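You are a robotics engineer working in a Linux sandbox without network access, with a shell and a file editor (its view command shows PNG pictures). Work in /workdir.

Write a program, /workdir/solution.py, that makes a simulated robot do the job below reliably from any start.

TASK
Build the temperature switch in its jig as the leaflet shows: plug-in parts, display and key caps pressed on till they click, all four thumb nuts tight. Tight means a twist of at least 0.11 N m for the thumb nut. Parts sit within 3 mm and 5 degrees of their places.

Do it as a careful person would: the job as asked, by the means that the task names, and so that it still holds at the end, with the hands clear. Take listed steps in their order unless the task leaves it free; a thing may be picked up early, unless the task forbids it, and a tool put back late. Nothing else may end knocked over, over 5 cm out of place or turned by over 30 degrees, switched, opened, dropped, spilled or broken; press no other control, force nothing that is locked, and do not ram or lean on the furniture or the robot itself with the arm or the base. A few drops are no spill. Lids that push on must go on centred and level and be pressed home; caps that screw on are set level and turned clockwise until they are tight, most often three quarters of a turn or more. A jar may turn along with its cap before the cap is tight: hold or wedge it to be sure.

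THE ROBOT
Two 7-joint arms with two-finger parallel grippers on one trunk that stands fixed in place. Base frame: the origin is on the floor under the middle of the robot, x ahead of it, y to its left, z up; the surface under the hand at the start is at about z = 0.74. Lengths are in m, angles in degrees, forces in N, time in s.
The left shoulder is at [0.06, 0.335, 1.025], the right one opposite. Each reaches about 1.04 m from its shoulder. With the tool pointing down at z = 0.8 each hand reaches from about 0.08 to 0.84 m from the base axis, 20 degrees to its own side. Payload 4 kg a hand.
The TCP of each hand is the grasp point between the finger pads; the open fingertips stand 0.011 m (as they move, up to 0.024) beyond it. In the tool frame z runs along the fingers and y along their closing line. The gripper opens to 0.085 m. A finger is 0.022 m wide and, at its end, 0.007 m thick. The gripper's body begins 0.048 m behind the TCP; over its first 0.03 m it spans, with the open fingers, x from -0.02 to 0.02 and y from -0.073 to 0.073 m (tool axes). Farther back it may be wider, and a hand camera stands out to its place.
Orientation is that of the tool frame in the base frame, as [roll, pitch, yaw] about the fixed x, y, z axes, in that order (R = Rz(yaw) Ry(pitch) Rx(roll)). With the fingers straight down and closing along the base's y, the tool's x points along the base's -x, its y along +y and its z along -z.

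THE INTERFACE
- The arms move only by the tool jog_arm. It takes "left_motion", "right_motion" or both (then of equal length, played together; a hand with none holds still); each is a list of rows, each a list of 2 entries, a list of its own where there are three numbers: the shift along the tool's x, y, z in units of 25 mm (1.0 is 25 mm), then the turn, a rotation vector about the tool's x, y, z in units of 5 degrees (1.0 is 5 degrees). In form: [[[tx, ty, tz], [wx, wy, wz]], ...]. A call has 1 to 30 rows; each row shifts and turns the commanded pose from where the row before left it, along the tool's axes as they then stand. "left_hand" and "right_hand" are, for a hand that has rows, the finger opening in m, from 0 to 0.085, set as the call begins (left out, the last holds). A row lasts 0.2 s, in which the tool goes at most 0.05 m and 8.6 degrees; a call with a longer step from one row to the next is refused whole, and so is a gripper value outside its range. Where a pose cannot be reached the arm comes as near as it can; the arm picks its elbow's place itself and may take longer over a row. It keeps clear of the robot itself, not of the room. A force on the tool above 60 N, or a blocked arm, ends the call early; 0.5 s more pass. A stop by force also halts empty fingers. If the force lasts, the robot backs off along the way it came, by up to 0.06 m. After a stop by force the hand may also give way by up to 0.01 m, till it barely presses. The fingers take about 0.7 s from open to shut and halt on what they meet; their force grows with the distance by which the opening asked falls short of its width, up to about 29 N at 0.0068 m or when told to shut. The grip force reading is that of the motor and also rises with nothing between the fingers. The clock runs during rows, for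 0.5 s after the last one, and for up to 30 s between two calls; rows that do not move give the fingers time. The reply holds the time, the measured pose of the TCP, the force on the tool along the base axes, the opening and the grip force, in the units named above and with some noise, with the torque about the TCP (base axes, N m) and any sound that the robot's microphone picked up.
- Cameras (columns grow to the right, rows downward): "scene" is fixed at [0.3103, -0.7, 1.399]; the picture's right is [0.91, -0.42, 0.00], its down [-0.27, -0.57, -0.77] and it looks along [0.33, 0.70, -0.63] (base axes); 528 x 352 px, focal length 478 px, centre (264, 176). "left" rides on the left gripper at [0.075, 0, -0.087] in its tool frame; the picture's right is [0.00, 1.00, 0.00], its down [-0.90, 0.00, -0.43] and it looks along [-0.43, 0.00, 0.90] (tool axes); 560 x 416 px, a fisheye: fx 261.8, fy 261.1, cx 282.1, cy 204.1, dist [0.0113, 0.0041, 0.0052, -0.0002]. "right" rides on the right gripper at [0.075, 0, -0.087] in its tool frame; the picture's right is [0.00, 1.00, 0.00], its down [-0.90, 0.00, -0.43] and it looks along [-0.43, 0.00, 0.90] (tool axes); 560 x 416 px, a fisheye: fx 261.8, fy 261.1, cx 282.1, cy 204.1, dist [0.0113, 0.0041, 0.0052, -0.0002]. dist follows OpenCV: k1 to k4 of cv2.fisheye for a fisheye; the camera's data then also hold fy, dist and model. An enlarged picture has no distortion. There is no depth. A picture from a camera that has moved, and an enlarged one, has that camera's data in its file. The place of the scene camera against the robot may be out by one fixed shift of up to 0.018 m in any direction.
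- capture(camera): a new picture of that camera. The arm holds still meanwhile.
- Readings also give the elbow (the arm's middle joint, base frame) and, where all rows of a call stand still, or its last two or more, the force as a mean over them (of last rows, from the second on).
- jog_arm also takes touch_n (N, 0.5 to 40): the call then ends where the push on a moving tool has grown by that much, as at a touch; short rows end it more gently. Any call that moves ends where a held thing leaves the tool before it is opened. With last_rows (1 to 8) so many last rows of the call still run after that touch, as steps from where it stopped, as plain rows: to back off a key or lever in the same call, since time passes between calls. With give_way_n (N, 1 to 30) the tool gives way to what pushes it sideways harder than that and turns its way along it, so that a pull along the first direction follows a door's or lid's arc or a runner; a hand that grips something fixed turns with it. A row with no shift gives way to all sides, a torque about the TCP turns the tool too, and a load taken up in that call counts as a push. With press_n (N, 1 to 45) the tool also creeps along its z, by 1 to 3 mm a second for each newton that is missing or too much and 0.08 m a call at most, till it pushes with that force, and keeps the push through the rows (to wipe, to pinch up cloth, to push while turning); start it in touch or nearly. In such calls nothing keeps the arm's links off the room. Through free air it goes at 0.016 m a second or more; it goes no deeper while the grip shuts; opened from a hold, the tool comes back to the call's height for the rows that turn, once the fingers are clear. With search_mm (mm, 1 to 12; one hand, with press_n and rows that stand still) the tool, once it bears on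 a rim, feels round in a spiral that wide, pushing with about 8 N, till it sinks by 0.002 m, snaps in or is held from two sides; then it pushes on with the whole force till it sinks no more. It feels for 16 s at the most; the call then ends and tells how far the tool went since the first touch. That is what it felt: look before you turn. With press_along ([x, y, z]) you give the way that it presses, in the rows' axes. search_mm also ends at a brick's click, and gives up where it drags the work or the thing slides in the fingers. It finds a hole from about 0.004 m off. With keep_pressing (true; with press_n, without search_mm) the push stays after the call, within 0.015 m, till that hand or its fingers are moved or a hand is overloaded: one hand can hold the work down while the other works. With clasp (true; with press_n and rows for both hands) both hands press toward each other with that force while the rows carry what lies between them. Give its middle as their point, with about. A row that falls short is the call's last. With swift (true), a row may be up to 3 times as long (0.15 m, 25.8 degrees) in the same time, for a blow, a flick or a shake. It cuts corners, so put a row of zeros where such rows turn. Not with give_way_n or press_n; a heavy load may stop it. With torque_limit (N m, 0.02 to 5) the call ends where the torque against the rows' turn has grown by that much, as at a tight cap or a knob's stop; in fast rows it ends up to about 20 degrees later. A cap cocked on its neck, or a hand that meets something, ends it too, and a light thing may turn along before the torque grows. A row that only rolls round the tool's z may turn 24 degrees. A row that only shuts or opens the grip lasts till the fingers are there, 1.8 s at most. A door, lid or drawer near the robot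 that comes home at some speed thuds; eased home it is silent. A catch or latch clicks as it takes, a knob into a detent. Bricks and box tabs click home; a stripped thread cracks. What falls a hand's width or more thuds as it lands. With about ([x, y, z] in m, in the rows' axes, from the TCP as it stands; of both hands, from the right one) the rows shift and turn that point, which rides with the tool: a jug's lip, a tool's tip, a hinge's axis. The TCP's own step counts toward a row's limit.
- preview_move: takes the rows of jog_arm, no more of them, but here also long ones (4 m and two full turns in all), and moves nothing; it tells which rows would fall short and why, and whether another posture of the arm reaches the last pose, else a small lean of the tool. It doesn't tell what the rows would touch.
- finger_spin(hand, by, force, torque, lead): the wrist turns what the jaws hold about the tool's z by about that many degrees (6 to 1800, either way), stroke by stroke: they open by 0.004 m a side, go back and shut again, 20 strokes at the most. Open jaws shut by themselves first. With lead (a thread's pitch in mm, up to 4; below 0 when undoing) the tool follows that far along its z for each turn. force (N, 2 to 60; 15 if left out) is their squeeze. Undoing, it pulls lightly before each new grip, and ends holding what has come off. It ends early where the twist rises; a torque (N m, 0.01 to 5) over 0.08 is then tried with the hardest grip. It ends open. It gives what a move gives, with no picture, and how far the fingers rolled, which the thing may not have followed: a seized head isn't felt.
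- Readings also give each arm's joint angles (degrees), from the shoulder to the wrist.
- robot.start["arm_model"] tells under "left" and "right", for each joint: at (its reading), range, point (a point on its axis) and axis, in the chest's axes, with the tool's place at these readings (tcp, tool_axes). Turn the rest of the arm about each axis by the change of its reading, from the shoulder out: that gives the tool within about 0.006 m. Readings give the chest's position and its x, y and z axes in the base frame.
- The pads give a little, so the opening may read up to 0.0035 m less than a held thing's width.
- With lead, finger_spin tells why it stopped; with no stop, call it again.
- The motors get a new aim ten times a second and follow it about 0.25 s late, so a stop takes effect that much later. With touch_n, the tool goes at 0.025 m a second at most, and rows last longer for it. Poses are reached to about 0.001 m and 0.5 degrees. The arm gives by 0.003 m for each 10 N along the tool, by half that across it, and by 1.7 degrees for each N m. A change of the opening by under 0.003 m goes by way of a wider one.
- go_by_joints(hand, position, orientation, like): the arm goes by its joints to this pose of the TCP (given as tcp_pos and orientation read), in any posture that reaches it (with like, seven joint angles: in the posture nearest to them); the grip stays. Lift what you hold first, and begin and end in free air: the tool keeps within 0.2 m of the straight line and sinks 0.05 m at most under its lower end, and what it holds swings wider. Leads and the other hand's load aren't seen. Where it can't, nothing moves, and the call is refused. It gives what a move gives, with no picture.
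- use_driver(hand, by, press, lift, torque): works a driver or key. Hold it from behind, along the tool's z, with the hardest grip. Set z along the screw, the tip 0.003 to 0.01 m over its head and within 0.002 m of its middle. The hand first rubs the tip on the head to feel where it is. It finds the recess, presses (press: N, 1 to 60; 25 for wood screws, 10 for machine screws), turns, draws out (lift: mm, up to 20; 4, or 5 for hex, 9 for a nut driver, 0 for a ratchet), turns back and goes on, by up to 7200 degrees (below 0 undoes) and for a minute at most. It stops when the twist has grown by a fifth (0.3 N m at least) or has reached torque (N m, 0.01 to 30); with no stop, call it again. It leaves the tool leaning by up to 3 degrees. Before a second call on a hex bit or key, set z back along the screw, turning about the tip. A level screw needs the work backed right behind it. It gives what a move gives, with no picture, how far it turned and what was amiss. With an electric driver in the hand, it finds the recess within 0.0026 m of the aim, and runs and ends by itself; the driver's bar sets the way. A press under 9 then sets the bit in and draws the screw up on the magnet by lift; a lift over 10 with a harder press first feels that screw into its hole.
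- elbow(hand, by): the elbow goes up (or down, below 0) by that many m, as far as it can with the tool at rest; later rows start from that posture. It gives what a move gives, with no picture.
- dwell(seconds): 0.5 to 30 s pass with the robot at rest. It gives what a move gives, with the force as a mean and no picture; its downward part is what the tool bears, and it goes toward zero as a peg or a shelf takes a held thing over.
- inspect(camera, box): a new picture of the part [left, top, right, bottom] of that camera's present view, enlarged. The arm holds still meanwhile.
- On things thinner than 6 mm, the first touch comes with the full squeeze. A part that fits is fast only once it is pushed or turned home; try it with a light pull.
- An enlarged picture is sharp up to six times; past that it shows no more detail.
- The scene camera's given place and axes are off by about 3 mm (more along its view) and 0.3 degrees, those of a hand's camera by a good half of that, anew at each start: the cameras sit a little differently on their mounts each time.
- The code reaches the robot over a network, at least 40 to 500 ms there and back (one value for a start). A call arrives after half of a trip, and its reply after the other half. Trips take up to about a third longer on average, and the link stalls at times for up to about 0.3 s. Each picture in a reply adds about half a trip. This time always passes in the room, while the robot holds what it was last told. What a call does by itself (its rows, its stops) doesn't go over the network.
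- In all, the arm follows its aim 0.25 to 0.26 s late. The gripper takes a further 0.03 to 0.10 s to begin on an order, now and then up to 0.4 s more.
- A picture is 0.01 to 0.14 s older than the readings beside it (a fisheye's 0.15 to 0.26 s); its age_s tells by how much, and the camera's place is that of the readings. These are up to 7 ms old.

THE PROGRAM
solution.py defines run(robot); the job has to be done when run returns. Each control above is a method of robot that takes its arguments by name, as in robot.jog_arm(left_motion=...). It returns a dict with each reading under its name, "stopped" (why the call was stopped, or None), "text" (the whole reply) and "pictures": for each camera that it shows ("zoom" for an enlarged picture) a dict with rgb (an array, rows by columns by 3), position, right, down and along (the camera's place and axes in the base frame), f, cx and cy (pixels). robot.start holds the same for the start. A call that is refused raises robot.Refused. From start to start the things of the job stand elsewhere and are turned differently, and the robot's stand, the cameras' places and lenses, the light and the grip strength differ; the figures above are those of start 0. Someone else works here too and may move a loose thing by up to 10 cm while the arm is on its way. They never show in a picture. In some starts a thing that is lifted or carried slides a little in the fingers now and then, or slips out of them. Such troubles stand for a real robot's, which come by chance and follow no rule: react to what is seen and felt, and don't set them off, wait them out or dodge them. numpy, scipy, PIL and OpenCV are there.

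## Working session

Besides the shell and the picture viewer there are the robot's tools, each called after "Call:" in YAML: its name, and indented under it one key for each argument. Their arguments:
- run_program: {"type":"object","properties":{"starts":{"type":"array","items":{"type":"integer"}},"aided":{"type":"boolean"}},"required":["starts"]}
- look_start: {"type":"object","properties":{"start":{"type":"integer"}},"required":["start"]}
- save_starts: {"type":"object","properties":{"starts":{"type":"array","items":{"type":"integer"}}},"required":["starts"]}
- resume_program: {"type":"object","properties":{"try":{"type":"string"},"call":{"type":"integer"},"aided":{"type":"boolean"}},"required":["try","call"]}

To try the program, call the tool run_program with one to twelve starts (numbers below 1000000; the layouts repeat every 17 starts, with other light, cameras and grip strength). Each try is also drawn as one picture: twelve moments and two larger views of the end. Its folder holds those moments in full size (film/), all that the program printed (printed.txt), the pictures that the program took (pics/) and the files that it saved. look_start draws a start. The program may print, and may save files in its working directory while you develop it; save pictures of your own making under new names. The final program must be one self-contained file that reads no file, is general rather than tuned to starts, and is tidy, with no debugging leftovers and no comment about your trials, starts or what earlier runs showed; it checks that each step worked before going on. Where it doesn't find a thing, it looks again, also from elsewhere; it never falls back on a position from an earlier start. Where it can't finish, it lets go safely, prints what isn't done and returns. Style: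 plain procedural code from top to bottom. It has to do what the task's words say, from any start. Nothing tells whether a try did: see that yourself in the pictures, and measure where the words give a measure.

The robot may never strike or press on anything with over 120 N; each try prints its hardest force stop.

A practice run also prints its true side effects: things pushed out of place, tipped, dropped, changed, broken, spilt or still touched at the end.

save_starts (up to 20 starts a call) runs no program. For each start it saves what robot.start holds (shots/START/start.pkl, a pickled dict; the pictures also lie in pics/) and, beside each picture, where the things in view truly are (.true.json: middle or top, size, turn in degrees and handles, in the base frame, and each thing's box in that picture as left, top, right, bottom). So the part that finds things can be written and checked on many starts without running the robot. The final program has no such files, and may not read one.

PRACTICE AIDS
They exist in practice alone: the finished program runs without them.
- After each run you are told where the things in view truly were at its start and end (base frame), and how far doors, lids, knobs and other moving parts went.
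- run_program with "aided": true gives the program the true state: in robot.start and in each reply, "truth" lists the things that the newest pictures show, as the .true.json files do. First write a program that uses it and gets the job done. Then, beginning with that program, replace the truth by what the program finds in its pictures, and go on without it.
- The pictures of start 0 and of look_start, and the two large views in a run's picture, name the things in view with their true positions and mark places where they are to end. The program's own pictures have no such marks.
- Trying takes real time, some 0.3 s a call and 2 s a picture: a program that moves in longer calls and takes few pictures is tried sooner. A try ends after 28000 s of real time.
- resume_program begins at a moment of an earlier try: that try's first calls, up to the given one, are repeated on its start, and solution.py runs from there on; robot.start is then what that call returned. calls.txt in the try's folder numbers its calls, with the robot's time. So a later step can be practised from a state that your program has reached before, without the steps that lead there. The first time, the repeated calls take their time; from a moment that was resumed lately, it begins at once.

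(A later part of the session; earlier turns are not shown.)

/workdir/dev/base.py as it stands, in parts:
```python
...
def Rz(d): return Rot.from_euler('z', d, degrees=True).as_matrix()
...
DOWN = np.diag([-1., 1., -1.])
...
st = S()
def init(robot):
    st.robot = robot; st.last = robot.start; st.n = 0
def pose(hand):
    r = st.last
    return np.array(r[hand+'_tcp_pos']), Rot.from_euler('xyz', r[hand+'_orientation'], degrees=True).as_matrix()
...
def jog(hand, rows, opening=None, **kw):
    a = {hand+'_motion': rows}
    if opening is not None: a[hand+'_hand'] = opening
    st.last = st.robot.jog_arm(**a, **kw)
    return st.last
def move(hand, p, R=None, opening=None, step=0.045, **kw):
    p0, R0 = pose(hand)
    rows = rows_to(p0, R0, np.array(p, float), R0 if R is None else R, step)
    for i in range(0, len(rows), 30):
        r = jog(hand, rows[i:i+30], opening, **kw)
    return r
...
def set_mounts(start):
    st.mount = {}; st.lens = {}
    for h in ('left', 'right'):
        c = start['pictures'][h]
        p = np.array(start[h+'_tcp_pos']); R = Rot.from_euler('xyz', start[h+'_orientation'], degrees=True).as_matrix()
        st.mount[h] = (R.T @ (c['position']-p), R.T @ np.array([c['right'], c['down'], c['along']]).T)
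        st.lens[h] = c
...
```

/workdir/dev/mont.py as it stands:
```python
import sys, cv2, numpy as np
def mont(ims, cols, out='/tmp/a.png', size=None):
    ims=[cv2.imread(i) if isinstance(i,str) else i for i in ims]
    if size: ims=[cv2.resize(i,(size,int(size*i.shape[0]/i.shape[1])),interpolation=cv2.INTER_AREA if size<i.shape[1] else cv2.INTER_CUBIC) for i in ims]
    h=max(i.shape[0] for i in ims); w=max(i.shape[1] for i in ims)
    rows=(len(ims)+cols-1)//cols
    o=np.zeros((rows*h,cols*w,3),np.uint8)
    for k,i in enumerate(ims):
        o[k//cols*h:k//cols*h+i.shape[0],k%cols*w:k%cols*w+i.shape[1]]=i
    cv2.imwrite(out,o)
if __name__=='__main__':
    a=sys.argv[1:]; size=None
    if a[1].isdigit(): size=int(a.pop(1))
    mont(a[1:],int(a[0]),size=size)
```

Call:
run_program:
  starts: [8]
  aided: true

```text
start 8: the program crashed; ended at 97 s after 56 calls; force stops 0; side effects: none; picture: runs/007_start8/film.png
truly, at the start (base frame, m): power board middle [0.58, 0.13, 0.763], turned -90.0 degrees; board pillar middle [0.721, -0.095, 0.762], turned 131.0 degrees; board pillar middle [0.494, -0.098, 0.762], turned 47.0 degrees; board pillar middle [0.537, -0.059, 0.762], turned -138.0 degrees; board pillar middle [0.53, -0.032, 0.762], turned -145.0 degrees; display board middle [0.664, 0.13, 0.765], turned -90.0 degrees; case cover middle [0.755, 0.13, 0.771], turned -90.0 degrees; plug-in relay middle [0.695, 0.295, 0.759], turned -30.0 degrees; blade fuse middle [0.763, 0.246, 0.76], turned -42.0 degrees; buzzer middle [0.594, 0.314, 0.758], turned -68.0 degrees; output connector middle [0.575, 0.216, 0.759], turned 147.0 degrees; display module middle [0.68, -0.035, 0.757], turned 57.0 degrees; key cap middle [0.516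, -0.157, 0.757], turned 64.0 degrees; key cap middle [0.596, -0.127, 0.757], turned -157.0 degrees; key cap middle [0.755, -0.257, 0.757], turned -25.0 degrees; key cap middle [0.499, 0.077, 0.757], turned 28.0 degrees
truly, at the end (base frame, m): power board middle [0.58, 0.13, 0.763], turned -90.0 degrees; board pillar middle [0.721, -0.095, 0.762], turned 131.0 degrees; board pillar middle [0.494, -0.098, 0.762], turned 47.0 degrees; board pillar middle [0.537, -0.059, 0.762], turned -138.0 degrees; board pillar middle [0.53, -0.032, 0.762], turned -145.0 degrees; display board middle [0.664, 0.13, 0.765], turned -90.0 degrees; case cover middle [0.755, 0.13, 0.771], turned -90.0 degrees; plug-in relay middle [0.695, 0.295, 0.759], turned -30.0 degrees; blade fuse middle [0.763, 0.246, 0.76], turned -42.0 degrees; buzzer middle [0.594, 0.314, 0.758], turned -68.0 degrees; output connector middle [0.575, 0.216, 0.759], turned 147.0 degrees; display module middle [0.68, -0.035, 0.757], turned 57.0 degrees; key cap middle [0.516, -0.157, 0.757], turned 64.0 degrees; key cap middle [0.596, -0.127, 0.757], turned -157.0 degrees; key cap middle [0.755, -0.257, 0.757], turned -25.0 degrees; key cap middle [0.499, 0.077, 0.757], turned 28.0 degrees
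.6, -0.2, 0.9] 0.07 stopped in row 21 (right hand): the force on the tool changed by as much as was asked; the commanded pose now lies on the row's line, as far along as the tool got
  dwell 70.6 [0.6198, -0.3005, 0.7675] [179.7, 0.2, 90.1] [0.1, 0.1, 0.0] 0.07 None
  zero 71.8 [0.6198, -0.3005, 0.7674] [179.7, 0.2, 90.1] [0.0, 0.2, 0.1] 0.07 None
up 74.9 [0.6202, -0.3001, 0.7851] [-179.7, -0.1, 89.6] [0.2, 0.9, -0.5] 0.0848 None
touch 0.085 81.0 [0.6205, -0.2999, 0.7621] [-179.8, -0.1, 89.6] [-0.4, 0.0, 0.2] 0.0853 stopped in row 26 (right hand): the force on the tool changed by as much as was asked; the commanded pose now lies on the row's line, as far along as the tool got
  dwell 82.3 [0.6207, -0.3, 0.7621] [-179.8, -0.1, 89.6] [-0.3, -0.1, 0.2] 0.0853 None
  zero 83.5 [0.6207, -0.3, 0.7621] [-179.8, -0.1, 89.6] [-0.2, 0.9, 0.4] 0.0853 None
t: 83.5
left_tcp_pos: [0.3998, 0.2971, 1.0495]
left_orientation: [180.0, 0.0, -180.0]
left_ft_force: [-1.2, 0.1, -0.2]
left_mean force: [-0.15, 0.17, -0.18]
left_torque: [-0.01, 0.01, -0.01]
left_opening: 0.0852
left_grip_force: 0.2
left_joint angles: [-28.9, 7.8, -38.8, 99.4, 5.0, 74.5, 169.0]
left_elbow: [0.1007, 0.363, 1.4411]
right_tcp_pos: [0.6207, -0.3, 0.7621]
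right_orientation: [-179.8, -0.1, 89.6]
right_ft_force: [-0.2, 0.9, 0.4]
right_mean force: [-0.18, 0.02, 0.54]
right_torque: [0.01, -0.06, -0.01]
right_opening: 0.0853
right_grip_force: 0.2
right_joint angles: [-7.7, 54.0, -19.6, 80.1, 20.7, 49.7, 71.7]
right_elbow: [0.3926, -0.3811, 1.2726]
right joints allow a turn about the tool's z of: [300.0, -130.0]
chest position: [0.0002, 0.0, 1.0248]
chest axes: [[1.0, 0.0, 0.0], [0.0, 1.0, 0.0], [0.0, 0.0, 1.0]]
Traceback (most recent call last):
  File "solution.py", line 32, in run
    sc([0.45,0.22,1.17],105)
    ~~^^^^^^^^^^^^^^^^^^^^^^
  File "solution.py", line 27, in sc
    robot.inspect(camera='scene',box=[int(u-half*1.5),int(v-half),int(u+half*1.5),int(v+half)])
    ~~~~~~~~~~~~~^^^^^^^^^^^^^^^^^^^^^^^^^^^^^^^^^^^^^^^^^^^^^^^^^^^^^^^^^^^^^^^^^^^^^^^^^^^^^^
Refused: -55 is not a number from 0 to 352
```

```bash
cd /workdir; grep -v "^left\|^right\|^chest" runs/007_start8/printed.txt | cut -c1-200; python3 dev/mont.py 3 640 runs/007_start8/pics/*zoom.png
```

```text
arr 4.9 [0.6193, -0.2988, 0.821] [179.9, 0.1, 89.7] [-0.8, 0.8, -0.3] 0.0 None
dwell 6.2 [0.619, -0.299, 0.8213] [179.8, 0.1, 89.8] [-0.2, 0.1, 0.3] 0.0 None
dwell 7.5 [0.619, -0.299, 0.8213] [179.8, 0.1, 89.8] [-0.6, -0.4, 0.2] 0.0 None
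dwell 8.8 [0.619, -0.299, 0.8213] [179.8, 0.1, 89.8] [0.0, 0.2, 0.1] 0.0 None
zero 9.8 [0.619, -0.299, 0.8213] [179.8, 0.1, 89.8] [0.4, -0.4, -0.6] 0.0 None
zero 10.8 [0.619, -0.299, 0.8213] [179.8, 0.1, 89.8] [1.0, 0.3, 0.1] 0.0 None
x0.3 12.0 [0.619, -0.2991, 0.8199] [179.8, 0.1, 89.8] [0.4, -0.7, -0.9] 0.0 None
x0.3 13.2 [0.6198, -0.2987, 0.82] [179.8, 0.1, 89.8] [0.4, -0.1, 0.2] 0.0 None
x0.3 14.4 [0.6198, -0.2987, 0.82] [179.8, 0.1, 89.8] [0.1, 0.5, 0.1] 0.0 None
x-0.3 15.6 [0.6198, -0.2987, 0.82] [179.8, 0.1, 89.8] [0.2, 0.4, -0.4] 0.0 None
x-0.3 16.8 [0.6198, -0.2987, 0.82] [179.8, 0.1, 89.8] [0.0, 0.0, 0.1] 0.0 None
x-0.3 18.0 [0.6203, -0.2996, 0.821] [179.8, 0.1, 89.8] [0.6, 0.9, -0.1] 0.0 None
x1 19.2 [0.6196, -0.2985, 0.8209] [179.8, 0.1, 89.8] [0.1, -0.1, 0.4] 0.0 None
x-1 20.4 [0.6194, -0.3003, 0.82] [179.8, 0.1, 89.8] [-0.2, 0.0, -0.4] 0.0 None
r0.3 21.6 [0.6196, -0.3002, 0.8203] [-179.6, -0.1, 89.8] [0.5, 0.1, 0.2] 0.0 None
r0.3 22.8 [0.6194, -0.3001, 0.82] [-179.5, -0.1, 89.3] [0.0, -0.3, 0.1] 0.0 None
r-0.3 24.0 [0.62, -0.3011, 0.8201] [-179.5, -0.1, 89.8] [-0.2, 0.8, 0.4] 0.0 None
fix 25.0 [0.6201, -0.2995, 0.8201] [179.8, 0.1, 89.8] [-0.5, 0.2, -0.2] 0.0 None
fix 26.0 [0.6207, -0.3007, 0.8203] [179.8, 0.1, 89.8] [0.1, 0.1, 0.2] 0.0 None
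up 28.6 [0.6191, -0.2979, 0.7844] [-179.7, -0.1, 90.1] [-0.3, -0.4, 0.5] 0.0 None
touch 0.0 32.0 [0.6192, -0.2985, 0.7751] [-179.7, -0.1, 90.1] [-0.1, 0.3, 0.1] 0.0 stopped in row 13 (right hand): the force on the tool changed by as much as was asked; the commanded pose now lies on
  dwell 33.3 [0.6194, -0.2985, 0.7751] [-179.7, -0.1, 90.1] [-0.6, -0.3, 1.1] 0.0 None
  zero 34.5 [0.6194, -0.2986, 0.7751] [-179.7, -0.1, 90.1] [0.1, 0.6, -0.2] 0.0 None
up 37.6 [0.6193, -0.3014, 0.7842] [179.7, 0.1, 90.1] [0.5, 0.4, 0.0] 0.0118 None
touch 0.012 40.6 [0.6203, -0.3001, 0.7752] [179.7, 0.1, 90.1] [-0.4, 0.9, 0.1] 0.0118 stopped in row 11 (right hand): the force on the tool changed by as much as was asked; the commanded pose now lies
  dwell 41.9 [0.6202, -0.3002, 0.7752] [179.7, 0.1, 90.1] [0.0, 1.2, 0.2] 0.0118 None
  zero 43.1 [0.6202, -0.3002, 0.7752] [179.7, 0.1, 90.1] [-0.5, 0.8, 0.1] 0.0118 None
up 46.2 [0.62, -0.2999, 0.7851] [-179.7, -0.1, 90.1] [0.4, 0.5, -0.2] 0.0238 None
touch 0.024 49.7 [0.6199, -0.299, 0.775] [-179.7, 0.0, 90.1] [-0.2, 0.6, -0.7] 0.0238 stopped in row 13 (right hand): the force on the tool changed by as much as was asked; the commanded pose now lies
  dwell 51.0 [0.62, -0.299, 0.775] [-179.7, -0.1, 90.1] [0.0, -0.3, 0.1] 0.0238 None
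  zero 52.2 [0.62, -0.299, 0.775] [-179.7, -0.1, 90.1] [0.3, 0.0, 0.5] 0.0238 None
up 55.3 [0.6203, -0.3018, 0.785] [179.9, -0.3, 90.1] [-0.1, 0.5, 0.1] 0.0509 None
touch 0.051 59.3 [0.6197, -0.301, 0.7717] [-180.0, -0.3, 90.1] [-0.5, -0.4, 0.9] 0.0509 stopped in row 16 (right hand): the force on the tool changed by as much as was asked; the commanded pose now li
  dwell 60.6 [0.6197, -0.301, 0.7717] [179.9, -0.3, 90.1] [0.3, -0.7, -0.4] 0.0509 None
  zero 61.8 [0.6197, -0.301, 0.7717] [179.9, -0.3, 90.1] [-0.1, -0.1, 0.6] 0.0509 None
up 64.4 [0.6199, -0.3004, 0.7855] [179.7, 0.2, 90.1] [0.3, 0.3, 0.5] 0.07 None
touch 0.07 69.3 [0.6197, -0.3005, 0.7674] [179.8, 0.1, 90.1] [-0.6, -0.2, 0.9] 0.07 stopped in row 21 (right hand): the force on the tool changed by as much as was asked; the commanded pose now lies o
  dwell 70.6 [0.6198, -0.3005, 0.7675] [179.7, 0.2, 90.1] [0.1, 0.1, 0.0] 0.07 None
  zero 71.8 [0.6198, -0.3005, 0.7674] [179.7, 0.2, 90.1] [0.0, 0.2, 0.1] 0.07 None
up 74.9 [0.6202, -0.3001, 0.7851] [-179.7, -0.1, 89.6] [0.2, 0.9, -0.5] 0.0848 None
touch 0.085 81.0 [0.6205, -0.2999, 0.7621] [-179.8, -0.1, 89.6] [-0.4, 0.0, 0.2] 0.0853 stopped in row 26 (right hand): the force on the tool changed by as much as was asked; the commanded pose now li
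  dwell 82.3 [0.6207, -0.3, 0.7621] [-179.8, -0.1, 89.6] [-0.3, -0.1, 0.2] 0.0853 None
  zero 83.5 [0.6207, -0.3, 0.7621] [-179.8, -0.1, 89.6] [-0.2, 0.9, 0.4] 0.0853 None
t: 83.5
Traceback (most recent call last):
  File "solution.py", line 32, in run
    sc([0.45,0.22,1.17],105)
    ~~^^^^^^^^^^^^^^^^^^^^^^
  File "solution.py", line 27, in sc
    robot.inspect(camera='scene',box=[int(u-half*1.5),int(v-half),int(u+half*1.5),int(v+half)])
    ~~~~~~~~~~~~~^^^^^^^^^^^^^^^^^^^^^^^^^^^^^^^^^^^^^^^^^^^^^^^^^^^^^^^^^^^^^^^^^^^^^^^^^^^^^^
Refused: -55 is not a number from 0 to 352[ WARN:0@0.006] global loadsave.cpp:275 findDecoder imread_('runs/007_start8/pics/*zoom.png'): can't open/read file: check file path/integrity
Traceback (most recent call last):
  File "/workdir/dev/mont.py", line 14, in <module>
    mont(a[1:],int(a[0]),size=size)
    ~~~~^^^^^^^^^^^^^^^^^^^^^^^^^^^
  File "/workdir/dev/mont.py", line 4, in mont
    if size: ims=[cv2.resize(i,(size,int(size*i.shape[0]/i.shape[1])),interpolation=cv2.INTER_AREA if size<i.shape[1] else cv2.INTER_CUBIC) for i in ims]
                                              ^^^^^^^
AttributeError: 'NoneType' object has no attribute 'shape'
```

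View /tmp/a.png

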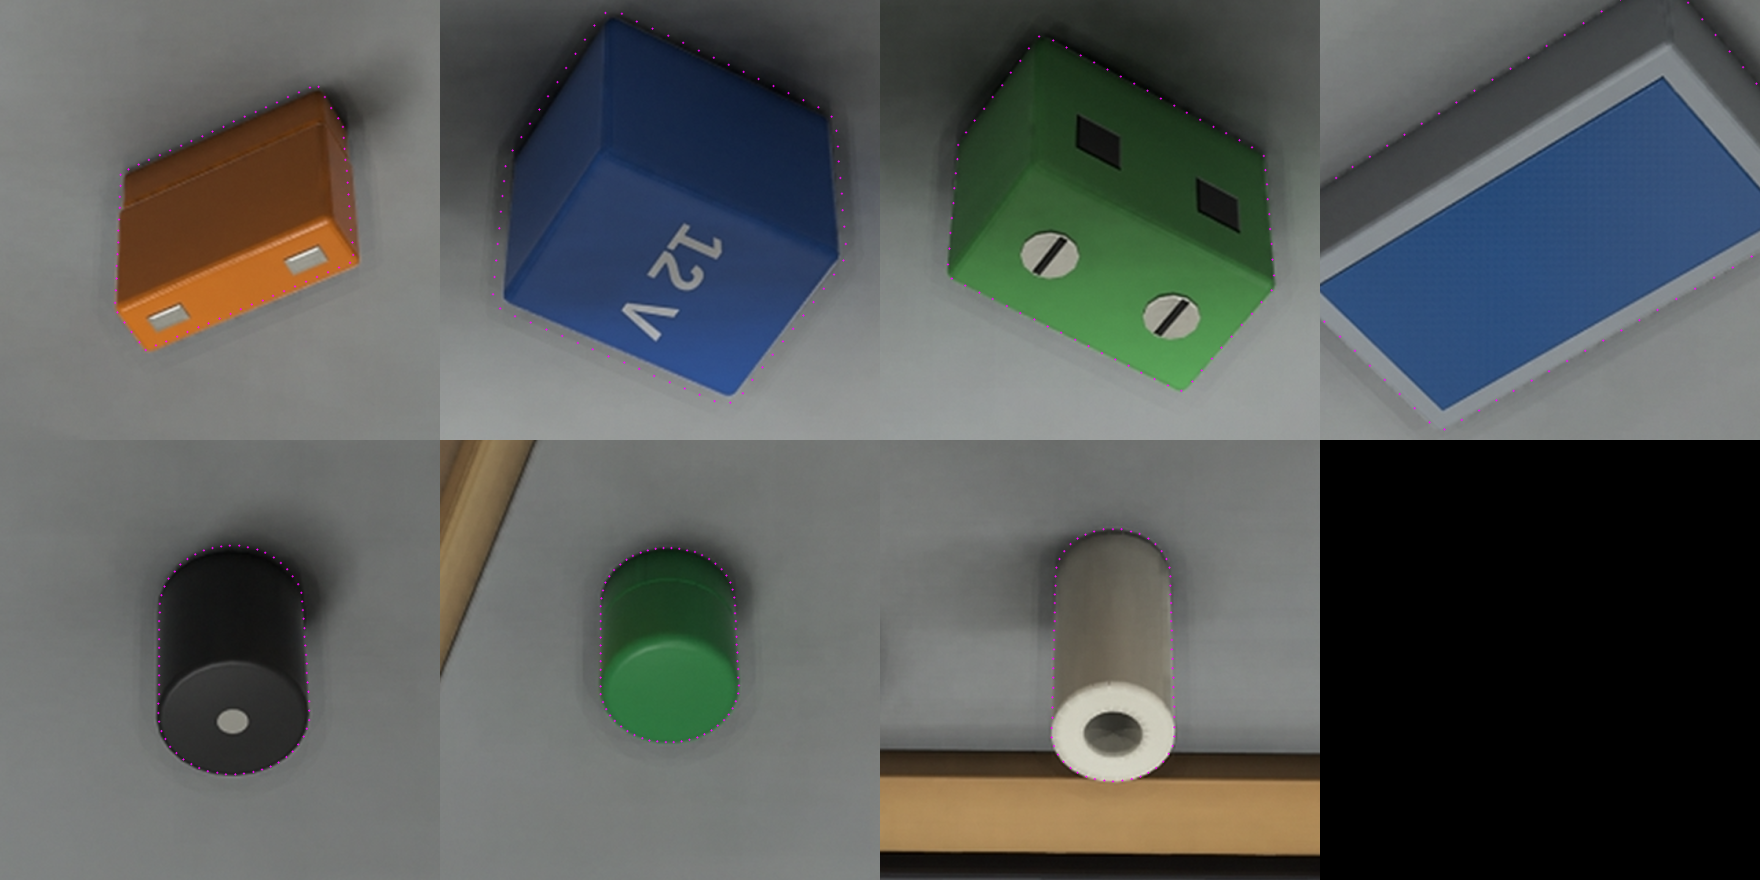

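```bash
cd /workdir
cat > solution.py <<'E'
import sys, os
sys.path.insert(0, '/workdir/dev')
from base import *
Z=[[0,0,0],[0,0,0]]
def run(robot):
    init(robot); set_mounts(robot.start)
    h='right'
    move('left', [0.40, 0.30, 1.05], DOWN)
    R=Rz(-90) @ DOWN
    T=np.array([0.59,-0.08,0.90])
    move(h, T, R, opening=0.012)
    cmd=np.zeros(3)
    def pr(s):
        r=st.last; p,Rm=pose(h)
        print(s.ljust(8), np.round(cmd,1), np.round((p-T)*1000-cmd,1), np.round(np.degrees(Rot.from_matrix(Rm@R.T).as_rotvec()),1), r[h+'_joint angles'], np.round((np.array(r[h+'_elbow'])-E0)*1000,1))
    E0=np.array(st.last[h+'_elbow'])
    def step(d,n=1):
        cmd[:]+=d
        jog(h,[[(R.T@np.array(d)/25/n).tolist(),[0,0,0]]]*n+[Z]); pr('')
    pr('arr')
    for i in range(4): step([0,0,-3])
    for i in range(6): step([0.4,0,0])
    for i in range(6): step([-0.4,0,0])
    for i in range(6): step([0,0.4,0])
    for i in range(6): step([0,-0.4,0])
    for i in range(3): step([0,0,-5],5)
    for i in range(3): step([0,0.7,-3],3)
    for i in range(3): step([0,-0.7,-3],3)
    move(h, [0.45, -0.35, 1.0], R)
    for yaw,op in ((45,0.012),(45,0.06),(135,0.012)):
        move('left',[0.50,0.20,0.90],Rz(yaw)@DOWN,opening=op); jog('left',[Z]*4)
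        P=[0.5,0.2,0.97]; half=85
        c=robot.start['pictures']['scene']; q=np.array(P)-c['position']; u=c['cx']+c['f']*(q@c['right'])/(q@c['along']); v=c['cy']+c['f']*(q@c['down'])/(q@c['along'])
        robot.inspect(camera='scene',box=[int(max(0,u-half*1.5)),int(max(0,v-half)),int(min(528,u+half*1.5)),int(min(352,v+half))])
E
```

```text
(no output)
```

Call:
run_program:
  starts: [8]
  aided: true

```text
start 8: the program ran to its end; ended at 69 s after 49 calls; force stops 0; side effects: none; picture: runs/008_start8/film.png
truly, at the start (base frame, m): power board middle [0.58, 0.13, 0.763], turned -90.0 degrees; board pillar middle [0.721, -0.095, 0.762], turned 131.0 degrees; board pillar middle [0.494, -0.098, 0.762], turned 47.0 degrees; board pillar middle [0.537, -0.059, 0.762], turned -138.0 degrees; board pillar middle [0.53, -0.032, 0.762], turned -145.0 degrees; display board middle [0.664, 0.13, 0.765], turned -90.0 degrees; case cover middle [0.755, 0.13, 0.771], turned -90.0 degrees; plug-in relay middle [0.695, 0.295, 0.759], turned -30.0 degrees; blade fuse middle [0.763, 0.246, 0.76], turned -42.0 degrees; buzzer middle [0.594, 0.314, 0.758], turned -68.0 degrees; output connector middle [0.575, 0.216, 0.759], turned 147.0 degrees; display module middle [0.68, -0.035, 0.757], turned 57.0 degrees; key cap middle [0.516, -0.157, 0.757], turned 64.0 degrees; key cap middle [0.596, -0.127, 0.757], turned -157.0 degrees; key cap middle [0.755, -0.257, 0.757], turned -25.0 degrees; key cap middle [0.499, 0.077, 0.757], turned 28.0 degrees
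truly, at the end (base frame, m): power board middle [0.58, 0.13, 0.763], turned -90.0 degrees; board pillar middle [0.721, -0.095, 0.762], turned 131.0 degrees; board pillar middle [0.494, -0.098, 0.762], turned 47.0 degrees; board pillar middle [0.537, -0.059, 0.762], turned -138.0 degrees; board pillar middle [0.53, -0.032, 0.762], turned -145.0 degrees; display board middle [0.664, 0.13, 0.765], turned -90.0 degrees; case cover middle [0.755, 0.13, 0.771], turned -90.0 degrees; plug-in relay middle [0.695, 0.295, 0.759], turned -30.0 degrees; blade fuse middle [0.763, 0.246, 0.76], turned -42.0 degrees; buzzer middle [0.594, 0.314, 0.758], turned -68.0 degrees; output connector middle [0.575, 0.216, 0.759], turned 147.0 degrees; display module middle [0.68, -0.035, 0.757], turned 57.0 degrees; key cap middle [0.516, -0.157, 0.757], turned 64.0 degrees; key cap middle [0.596, -0.127, 0.757], turned -157.0 degrees; key cap middle [0.755, -0.257, 0.757], turned -25.0 degrees; key cap middle [0.499, 0.077, 0.757], turned 28.0 degrees
18.2, 68.5, 53.1] [ 1.6  1.1 -2.6]
         [  0.    0.8 -12. ] [ 0.8 -0.4 -0.8] [-0.1 -0.   0.2] [14.1, 47.5, -23.1, 67.5, 18.2, 68.5, 53.1] [ 3.7 -0.2 -0.4]
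         [  0.    1.2 -12. ] [-0.5 -0.1 -0.7] [-0.1 -0.   0.2] [14.1, 47.4, -23.2, 67.8, 18.2, 68.3, 52.9] [ 1.4  1.1 -0.1]
         [  0.    1.6 -12. ] [-0.5 -0.5 -0.8] [-0.1 -0.   0.2] [14.1, 47.4, -23.2, 67.8, 18.2, 68.3, 52.9] [2.5 1.5 0.5]
         [  0.   2. -12.] [-0.5 -0.9 -0.8] [-0.1 -0.   0.2] [14.1, 47.4, -23.2, 67.8, 18.2, 68.3, 52.9] [2.5 1.5 0.5]
         [  0.    2.4 -12. ] [-1.  -0.4 -1.6] [-0.1 -0.   0.2] [14.2, 47.5, -23.1, 67.9, 18.2, 68.2, 52.8] [ 3.2  1.8 -3.6]
         [  0.   2. -12.] [-1.1 -0.1 -0.7] [-0.1 -0.   0.2] [14.2, 47.4, -23.2, 67.8, 18.2, 68.3, 52.9] [ 0.4  2.3 -0.5]
         [  0.    1.6 -12. ] [-0.7 -0.6 -0.6] [-0.1 -0.   0.2] [14.1, 47.4, -23.2, 67.8, 18.2, 68.3, 53.0] [ 2.2  0.6 -5.1]
         [  0.    1.2 -12. ] [-0.7 -0.1 -0.6] [-0.1 -0.   0.2] [14.1, 47.4, -23.2, 67.8, 18.2, 68.3, 52.9] [ 2.2  0.6 -5.1]
         [  0.    0.8 -12. ] [-0.7  0.3 -0.5] [-0.1 -0.   0.2] [14.1, 47.4, -23.2, 67.8, 18.2, 68.3, 52.9] [ 2.2  0.6 -5.1]
         [  0.    0.4 -12. ] [-0.7  0.7 -0.5] [-0.1 -0.   0.2] [14.1, 47.4, -23.2, 67.8, 18.2, 68.3, 52.9] [ 2.2  0.6 -5.1]
         [  0.   0. -12.] [ 0.4 -0.9 -0.7] [-0.1 -0.   0.1] [13.9, 47.4, -23.2, 67.8, 18.2, 68.3, 53.1] [ 6.   0.8 -1.3]
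         [  0.   0. -17.] [ 0.9  0.1 -0.3] [-0.1 -0.   0.2] [14.0, 47.8, -23.1, 67.9, 18.3, 67.8, 53.0] [ 5.2 -2.5 -3.8]
         [  0.   0. -22.] [-0.1 -0.4 -1.2] [-0.1 -0.   0.2] [14.0, 48.0, -23.0, 68.6, 18.4, 67.0, 52.9] [ 5.6 -1.2 -2.1]
         [  0.   0. -27.] [-0.   0.9 -0.7] [-0.1 -0.   0.2] [14.1, 48.4, -22.9, 68.8, 18.5, 66.4, 52.7] [  7.    0.4 -10. ]
         [  0.    0.7 -30. ] [ 0.3 -0.6 -0.8] [-0.1 -0.   0.2] [14.1, 48.6, -22.8, 69.0, 18.6, 66.0, 52.7] [ 3.3  2.  -7.1]
         [  0.    1.4 -33. ] [ 0.8 -0.6 -0.3] [-0.1 -0.   0.2] [14.2, 48.8, -22.7, 69.0, 18.7, 65.7, 52.7] [ 8.5  2.3 -6.8]
         [  0.    2.1 -36. ] [ 0.2 -0.4  0.1] [-0.1 -0.   0.2] [14.3, 49.0, -22.7, 69.2, 18.7, 65.4, 52.5] [  9.9   6.6 -11.4]
         [  0.    1.4 -39. ] [-0.5 -0.1  0.4] [-0.1 -0.   0.2] [14.2, 49.0, -22.6, 69.6, 18.8, 64.9, 52.4] [ 8.8  2.  -7.7]
         [  0.    0.7 -42. ] [-0.2  0.6 -0. ] [-0.1 -0.   0.2] [14.3, 49.3, -22.6, 69.8, 18.9, 64.6, 52.4] [ 12.3   3.5 -11.5]
         [  0.  -0. -45.] [-0.7  0.2  0.8] [-0.1 -0.   0.2] [14.1, 49.3, -22.6, 70.2, 18.9, 64.1, 52.4] [ 12.3   3.5 -11.5]
```

```bash
cd /workdir; head -22 runs/008_start8/printed.txt | cut -c1-200; python3 dev/mont.py 3 640 runs/008_start8/pics/*zoom.png
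```

```text
arr      [0. 0. 0.] [-0.7  1.1  0.2] [-0.2  0.2 -0. ] [14.2, 46.8, -23.3, 66.5, 17.9, 70.3, 53.1] [0. 0. 0.]
         [ 0.  0. -3.] [-1.   0.7  0.2] [-0.1 -0.   0.2] [14.1, 46.8, -23.3, 67.0, 18.0, 69.6, 53.2] [-0.8 -2.5  4.1]
         [ 0.  0. -6.] [-0.2 -0.6  0.6] [-0.1 -0.   0.2] [13.9, 47.0, -23.3, 67.2, 18.1, 69.3, 53.2] [ 0.1 -1.9  1.6]
         [ 0.  0. -9.] [ 0.4 -1.3 -0.3] [-0.1 -0.   0.1] [13.9, 47.2, -23.2, 67.5, 18.2, 68.8, 53.2] [ 0.4 -1.6 -2.3]
         [  0.   0. -12.] [-0.2  0.  -1.1] [-0.1 -0.   0.2] [14.0, 47.4, -23.2, 67.8, 18.2, 68.3, 53.1] [ 2.6 -2.4 -3.6]
         [  0.4   0.  -12. ] [-0.5 -0.1 -0.8] [-0.1 -0.   0.2] [14.0, 47.4, -23.2, 67.8, 18.2, 68.3, 53.1] [ 2.6 -2.4 -3.6]
         [  0.8   0.  -12. ] [ 0.1  0.4 -1. ] [-0.1 -0.   0.2] [14.1, 47.6, -23.2, 67.5, 18.2, 68.5, 53.1] [ 2.2 -2.4 -1.5]
         [  1.2   0.  -12. ] [-0.3  0.3 -0.9] [-0.1 -0.   0.2] [14.0, 47.5, -23.2, 67.5, 18.2, 68.4, 53.1] [ 2.2 -2.4 -1.5]
         [  1.6   0.  -12. ] [-0.2 -0.4  0.4] [-0.1 -0.   0.1] [13.9, 47.5, -23.2, 67.4, 18.2, 68.6, 53.2] [ 2.2 -2.4 -1.5]
         [  2.   0. -12.] [0.2 0.1 0.3] [-0.1 -0.   0.2] [14.0, 47.6, -23.2, 67.1, 18.2, 68.8, 53.3] [ 5.1 -0.8 -4.3]
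         [  2.4   0.  -12. ] [-0.2  0.1 -0.7] [-0.1 -0.   0.2] [14.0, 47.7, -23.1, 67.2, 18.2, 68.6, 53.2] [ 3.6 -2.3 -5.6]
         [  2.   0. -12.] [-0.7 -0.5 -0.8] [-0.1 -0.   0.2] [13.9, 47.5, -23.1, 67.5, 18.2, 68.4, 53.2] [ 2.1 -0.3 -3.5]
         [  1.6   0.  -12. ] [-0.3 -0.5 -0.8] [-0.1 -0.   0.2] [13.9, 47.5, -23.2, 67.5, 18.2, 68.4, 53.2] [ 2.1 -0.3 -3.5]
         [  1.2   0.  -12. ] [ 0.2 -0.5 -0.8] [-0.1 -0.   0.2] [13.9, 47.5, -23.1, 67.5, 18.2, 68.4, 53.2] [ 2.1 -0.3 -3.5]
         [  0.8   0.  -12. ] [ 0.6 -0.5 -0.8] [-0.1 -0.   0.2] [13.9, 47.5, -23.1, 67.5, 18.2, 68.4, 53.2] [ 2.1 -0.3 -3.5]
         [  0.4   0.  -12. ] [ 0.  -1.1 -0.7] [-0.1 -0.   0.2] [13.9, 47.4, -23.2, 67.8, 18.2, 68.3, 53.2] [ 1.6 -0.9 -2.1]
         [  0.   0. -12.] [-0.1  0.1 -0.7] [-0.1 -0.   0.2] [14.0, 47.4, -23.2, 67.8, 18.2, 68.3, 53.1] [ 5.5 -0.4 -1.4]
         [  0.    0.4 -12. ] [-0.2 -0.2  0.6] [-0.1 -0.   0.2] [14.0, 47.3, -23.2, 67.7, 18.2, 68.5, 53.1] [ 1.6  1.1 -2.6]
         [  0.    0.8 -12. ] [ 0.8 -0.4 -0.8] [-0.1 -0.   0.2] [14.1, 47.5, -23.1, 67.5, 18.2, 68.5, 53.1] [ 3.7 -0.2 -0.4]
         [  0.    1.2 -12. ] [-0.5 -0.1 -0.7] [-0.1 -0.   0.2] [14.1, 47.4, -23.2, 67.8, 18.2, 68.3, 52.9] [ 1.4  1.1 -0.1]
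         [  0.    1.6 -12. ] [-0.5 -0.5 -0.8] [-0.1 -0.   0.2] [14.1, 47.4, -23.2, 67.8, 18.2, 68.3, 52.9] [2.5 1.5 0.5]
         [  0.   2. -12.] [-0.5 -0.9 -0.8] [-0.1 -0.   0.2] [14.1, 47.4, -23.2, 67.8, 18.2, 68.3, 52.9] [2.5 1.5 0.5]
```

View /tmp/a.png

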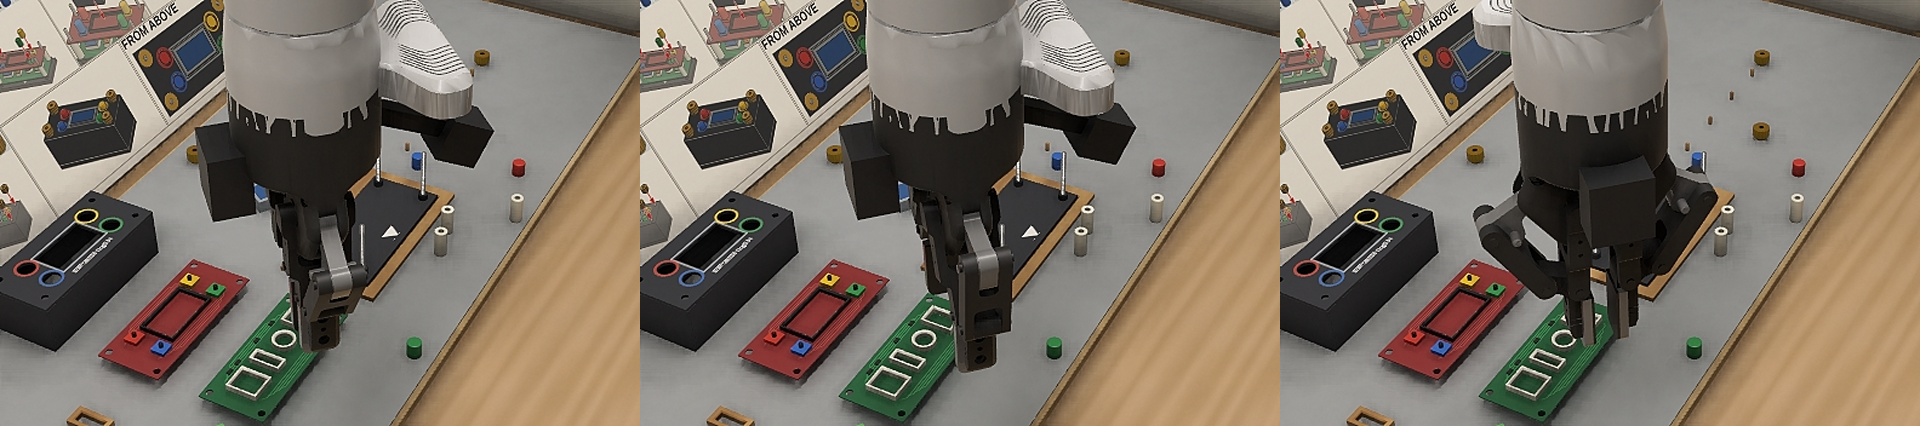

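```bash
cd /workdir; cat > solution.py <<'E'
import sys, os
sys.path.insert(0, '/workdir/dev')
from base import *
Z=[[0,0,0],[0,0,0]]
def run(robot):
    init(robot); set_mounts(robot.start)
    h='right'
    move('left', [0.40, 0.30, 1.05], DOWN)
    R=Rz(-90) @ DOWN
    T=np.array([0.59,-0.08,0.90])
    move(h, T, R, opening=0.012)
    cmd=np.zeros(3); L=[]
    def pr(s):
        p,Rm=pose(h); L.append((s,cmd.copy(),(p-T)*1000,np.degrees(Rot.from_matrix(Rm@R.T).as_rotvec())))
    row=lambda d:[(R.T@np.array(d)/25).tolist(),[0,0,0]]
    def step(s,d,n=1,**kw):
        cmd[:]+=d
        jog(h,[row(np.array(d)/n)]*n+[Z],**kw); pr(s)
    for i in range(30): step('x',[0.1,0,0])
    for i in range(30): step('x',[-0.1,0,0])
    for i in range(12): jog(h,[row([0,0,5]),row([0,0,-5]),Z]); pr('ret')
    for i in range(30): step('z',[0,0,-0.4])
    for i in range(15): step('zt',[0,0,-2],2,touch_n=5)
    for i in range(15): step('zg',[0,0,-2],2,give_way_n=3)
    pickle.dump(L,open('L.pkl','wb'))
E
```

```text
(no output)
```

Call:
run_program:
  starts: [9]
  aided: true

```text
start 9: the program ran to its end; ended at 151 s after 134 calls; force stops 0; side effects: none; picture: runs/009_start9/film.png
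truly, at the start (base frame, m): power board middle [0.63, 0.08, 0.763], turned -90.0 degrees; board pillar middle [0.742, -0.214, 0.762], turned -152.0 degrees; board pillar middle [0.754, -0.306, 0.762], turned -17.0 degrees; board pillar middle [0.761, -0.42, 0.762], turned -67.0 degrees; board pillar middle [0.723, -0.041, 0.762], turned 4.0 degrees; display board middle [0.714, 0.08, 0.765], turned -90.0 degrees; case cover middle [0.805, 0.08, 0.771], turned -90.0 degrees; plug-in relay middle [0.764, -0.13, 0.759], turned 99.0 degrees; blade fuse middle [0.563, -0.089, 0.76], turned -85.0 degrees; buzzer middle [0.622, 0.164, 0.758], turned -84.0 degrees; output connector middle [0.863, 0.202, 0.748], turned 30.0 degrees; display module middle [0.565, 0.013, 0.757], turned 133.0 degrees; key cap middle [0.624, -0.273, 0.757], turned 71.0 degrees; key cap middle [0.628, -0.358, 0.757], turned 126.0 degrees; key cap middle [0.618, -0.325, 0.757], turned 125.0 degrees; key cap middle [0.71, -0.43, 0.757], turned -143.0 degrees
truly, at the end (base frame, m): power board middle [0.63, 0.08, 0.763], turned -90.0 degrees; board pillar middle [0.742, -0.214, 0.762], turned -152.0 degrees; board pillar middle [0.754, -0.306, 0.762], turned -17.0 degrees; board pillar middle [0.761, -0.42, 0.762], turned -67.0 degrees; board pillar middle [0.723, -0.041, 0.762], turned 4.0 degrees; display board middle [0.714, 0.08, 0.765], turned -90.0 degrees; case cover middle [0.805, 0.08, 0.771], turned -90.0 degrees; plug-in relay middle [0.764, -0.13, 0.759], turned 99.0 degrees; blade fuse middle [0.563, -0.089, 0.76], turned -85.0 degrees; buzzer middle [0.622, 0.164, 0.758], turned -84.0 degrees; output connector middle [0.863, 0.202, 0.748], turned 30.0 degrees; display module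 middle [0.565, 0.013, 0.757], turned 133.0 degrees; key cap middle [0.624, -0.273, 0.757], turned 71.0 degrees; key cap middle [0.628, -0.358, 0.757], turned 126.0 degrees; key cap middle [0.618, -0.325, 0.757], turned 125.0 degrees; key cap middle [0.71, -0.43, 0.757], turned -143.0 degrees
```

```bash
cd /workdir; python3 - <<'E'
import pickle,numpy as np
L=pickle.load(open('runs/009_start9/L.pkl','rb'))
prev=None
for s,c,a,r in L:
    if s in('x','z'):
        if prev is None or np.abs(a-prev).max()>0.25: print(s,np.round(c,1),np.round(a,1),np.round(r,1))
    else: print(s,np.round(a-c,1),end='; ')
    prev=a
E
python3 -c "import matplotlib; print(matplotlib.__version__)"
```

```text
x [0.1 0.  0. ] [-0.7  0.3  0.6] [-0.  -0.3 -0.1]
x [0.3 0.  0. ] [ 0.2 -0.2  0.6] [-0.  -0.3 -0.1]
x [0.5 0.  0. ] [ 1.2 -0.6  0.7] [-0.  -0.3 -0.1]
x [1.2 0.  0. ] [ 0.9 -0.5 -0.5] [-0.  -0.3 -0.1]
x [1.7 0.  0. ] [ 1.5 -0.5  0.4] [-0.  -0.3 -0.1]
x [2.5 0.  0. ] [ 2.6 -0.9  0.2] [-0.  -0.3 -0.1]
x [2.8 0.  0. ] [2.7 0.4 0.3] [-0.  -0.3 -0.1]
x [2.1 0.  0. ] [1.9 0.4 0.4] [-0.  -0.3 -0.1]
x [1.2 0.  0. ] [ 1.5 -0.5  0.5] [-0.  -0.3 -0.1]
x [0.8 0.  0. ] [ 0.5 -0.3  0.5] [-0.  -0.3 -0.1]
x [0.6 0.  0. ] [ 1.6 -0.6  0.3] [-0.  -0.3 -0.1]
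x [0.4 0.  0. ] [ 0.6 -0.1  0.7] [-0.  -0.3 -0.1]
ret [0.6 0.1 0.6]; ret [0.  0.4 0.8]; ret [0.1 0.2 1.2]; ret [-0.6  0.5  0.8]; ret [0.2 0.1 0.6]; ret [0.2 0.3 0.1]; ret [-0.6 -0.4  0.1]; ret [ 0.4 -0.1  0.9]; ret [ 0.4 -0.3  0.9]; ret [ 0.9 -0.2  2. ]; ret [0.  0.  1.5]; ret [0.2 0.  0.5]; z [-0.   0.  -0.4] [ 0.2 -0.1 -0.2] [-0.  -0.3 -0.1]
z [-0.   0.  -1.2] [ 0.1 -0.1 -1.1] [-0.  -0.3 -0.1]
z [-0.  0. -2.] [-0.2  0.  -2.3] [-0.  -0.3 -0.1]
z [-0.   0.  -3.2] [ 0.2 -0.1 -3.3] [-0.  -0.3 -0.1]
z [-0.  0. -4.] [ 0.2 -0.2 -4.6] [-0.  -0.3 -0.1]
z [-0.   0.  -4.8] [ 0.3 -0.3 -5.4] [-0.  -0.3 -0.1]
z [-0.  0. -6.] [ 0.3  0.  -6.1] [-0.  -0.3 -0.1]
z [-0.   0.  -6.4] [ 0.2  0.  -7.1] [-0.  -0.3 -0.1]
z [-0.   0.  -8.4] [ 0.2  0.  -8.2] [-0.  -0.3 -0.1]
z [-0.   0.  -9.2] [ 0.2 -0.2 -9.2] [-0.  -0.3 -0.1]
z [ -0.    0.  -10.4] [  0.3  -0.1 -10.2] [-0.  -0.3 -0.1]
z [ -0.    0.  -11.2] [  0.   -0.1 -11.3] [-0.  -0.3 -0.1]
zt [ 0.2 -0.1  0.5]; zt [-0.7  0.4  0.1]; zt [0.2 0.1 0.1]; zt [0.3 0.  0.2]; zt [ 0.5  0.4 -0.1]; zt [ 0.3 -0.7 -0.1]; zt [ 0.4 -0.5  0.1]; zt [0.9 0.2 1.1]; zt [ 0.3 -0.6  0.6]; zt [ 0.2 -0.2  0.5]; zt [0.1 0.  0.1]; zt [ 0.2 -0.1  0.4]; zt [0.2 0.1 0.5]; zt [0.6 0.1 1.2]; zt [ 0.3 -0.9  0.3]; zg [ 0.6 -0.5  0.4]; zg [ 0.8 -0.4 -0. ]; zg [ 0.3 -0.4  0.6]; zg [ 0.7 -0.4  0.2]; zg [ 0.6 -0.3  0.7]; zg [ 1.  -0.1  0.2]; zg [ 0.  -0.6  0.4]; zg [ 0.3 -0.5 -0. ]; zg [ 0.3 -0.5  0.4]; zg [ 0.1 -0.7  0.4]; zg [ 0.2 -0.3  0.6]; zg [ 0.6 -0.1  0.4]; zg [ 0.6 -0.1  0.4]; zg [ 0.8 -1.1  0.2]; zg [ 0.6 -0.9  0.4]; Traceback (most recent call last):
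  File "<string>", line 1, in <module>
    import matplotlib; print(matplotlib.__version__)
    ^^^^^^^^^^^^^^^^^
ModuleNotFoundError: No module named 'matplotlib'
```

```bash
cd /workdir
python3 - <<'E'
import pickle,numpy as np
from scipy.spatial.transform import Rotation as Rot
D=pickle.load(open('runs/006_start8/data.pkl','rb'))
s=pickle.load(open('shots/8/start.pkl','rb'))
for h in('left','right'):
    m=s['arm_model'][h]; P=np.array(m['point']); print(h,P[1],np.linalg.norm(P[3]-P[1]),np.linalg.norm(P[5]-P[3]),np.linalg.norm(P[5]-m['tcp']),m['range'])
def est(h,r):
    p=np.array(r[h+'_tcp_pos']); R=Rot.from_euler('xyz',r[h+'_orientation'],degrees=True).as_matrix(); sg=1 if h=='left' else -1
    S=np.array([.06,.335*sg,1.025]); W=p-R[:,2]*.3095; E=np.array(r[h+'_elbow'])
    f=(W-E)/np.linalg.norm(W-E); ft=R.T@f
    u=(W-S)/np.linalg.norm(W-S); side=np.cross([0,0,1],u); side/=np.linalg.norm(side); up=np.cross(u,side)
    return round(np.linalg.norm(W-S),3), 'swivel',round(np.degrees(np.arctan2(sg*(E-S)@side,(E-S)@up))), 'j6',round(np.degrees(np.arccos(ft[2]))),r[h+'_joint angles'][5],'j7',round(np.degrees(np.arctan2(sg*ft[1],ft[0]))),r[h+'_joint angles'][6]
for d in D[:20:2]: print(est('left',d['r']))
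print(est('right',s),est('left',s))
E
```

```text
left [0.0595 0.3354 0.    ] 0.42083328052804947 0.3144293561358418 0.30950016155084636 [[-175.0, 175.0], [-126.0, 126.0], [-175.0, 175.0], [2.0, 145.0], [-175.0, 175.0], [-117.0, 117.0], [-175.0, 175.0]]
right [ 0.0581 -0.335   0.    ] 0.42082149422290677 0.31436264091014376 0.3095001292406838 [[-175.0, 175.0], [-126.0, 126.0], [-175.0, 175.0], [2.0, 145.0], [-175.0, 175.0], [-117.0, 117.0], [-175.0, 175.0]]
(np.float64(0.639), 'swivel', 29, 'j6', 74, 73.4, 'j7', -128, 129.3)
(np.float64(0.664), 'swivel', 8, 'j6', 75, 74.3, 'j7', -21, 22.5)
(np.float64(0.648), 'swivel', -17, 'j6', 73, 72.8, 'j7', 93, -92.0)
(np.float64(0.571), 'swivel', 67, 'j6', 84, 82.7, 'j7', -116, 116.6)
(np.float64(0.58), 'swivel', 31, 'j6', 65, 64.0, 'j7', 45, -43.9)
(np.float64(0.648), 'swivel', 15, 'j6', 69, 69.1, 'j7', 117, -116.1)
(np.float64(0.655), 'swivel', 50, 'j6', 81, 80.1, 'j7', -47, 47.6)
(np.float64(0.732), 'swivel', 71, 'j6', 102, 100.1, 'j7', -156, 157.3)
(np.float64(0.736), 'swivel', 64, 'j6', 105, 104.3, 'j7', -17, 18.1)
(np.float64(0.736), 'swivel', 76, 'j6', 105, 104.0, 'j7', -10, 11.5)
(np.float64(0.543), 'swivel', 28, 'j6', 79, 78.5, 'j7', -145, 146.2) (np.float64(0.554), 'swivel', 18, 'j6', 84, 83.5, 'j7', -141, 142.3)
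```

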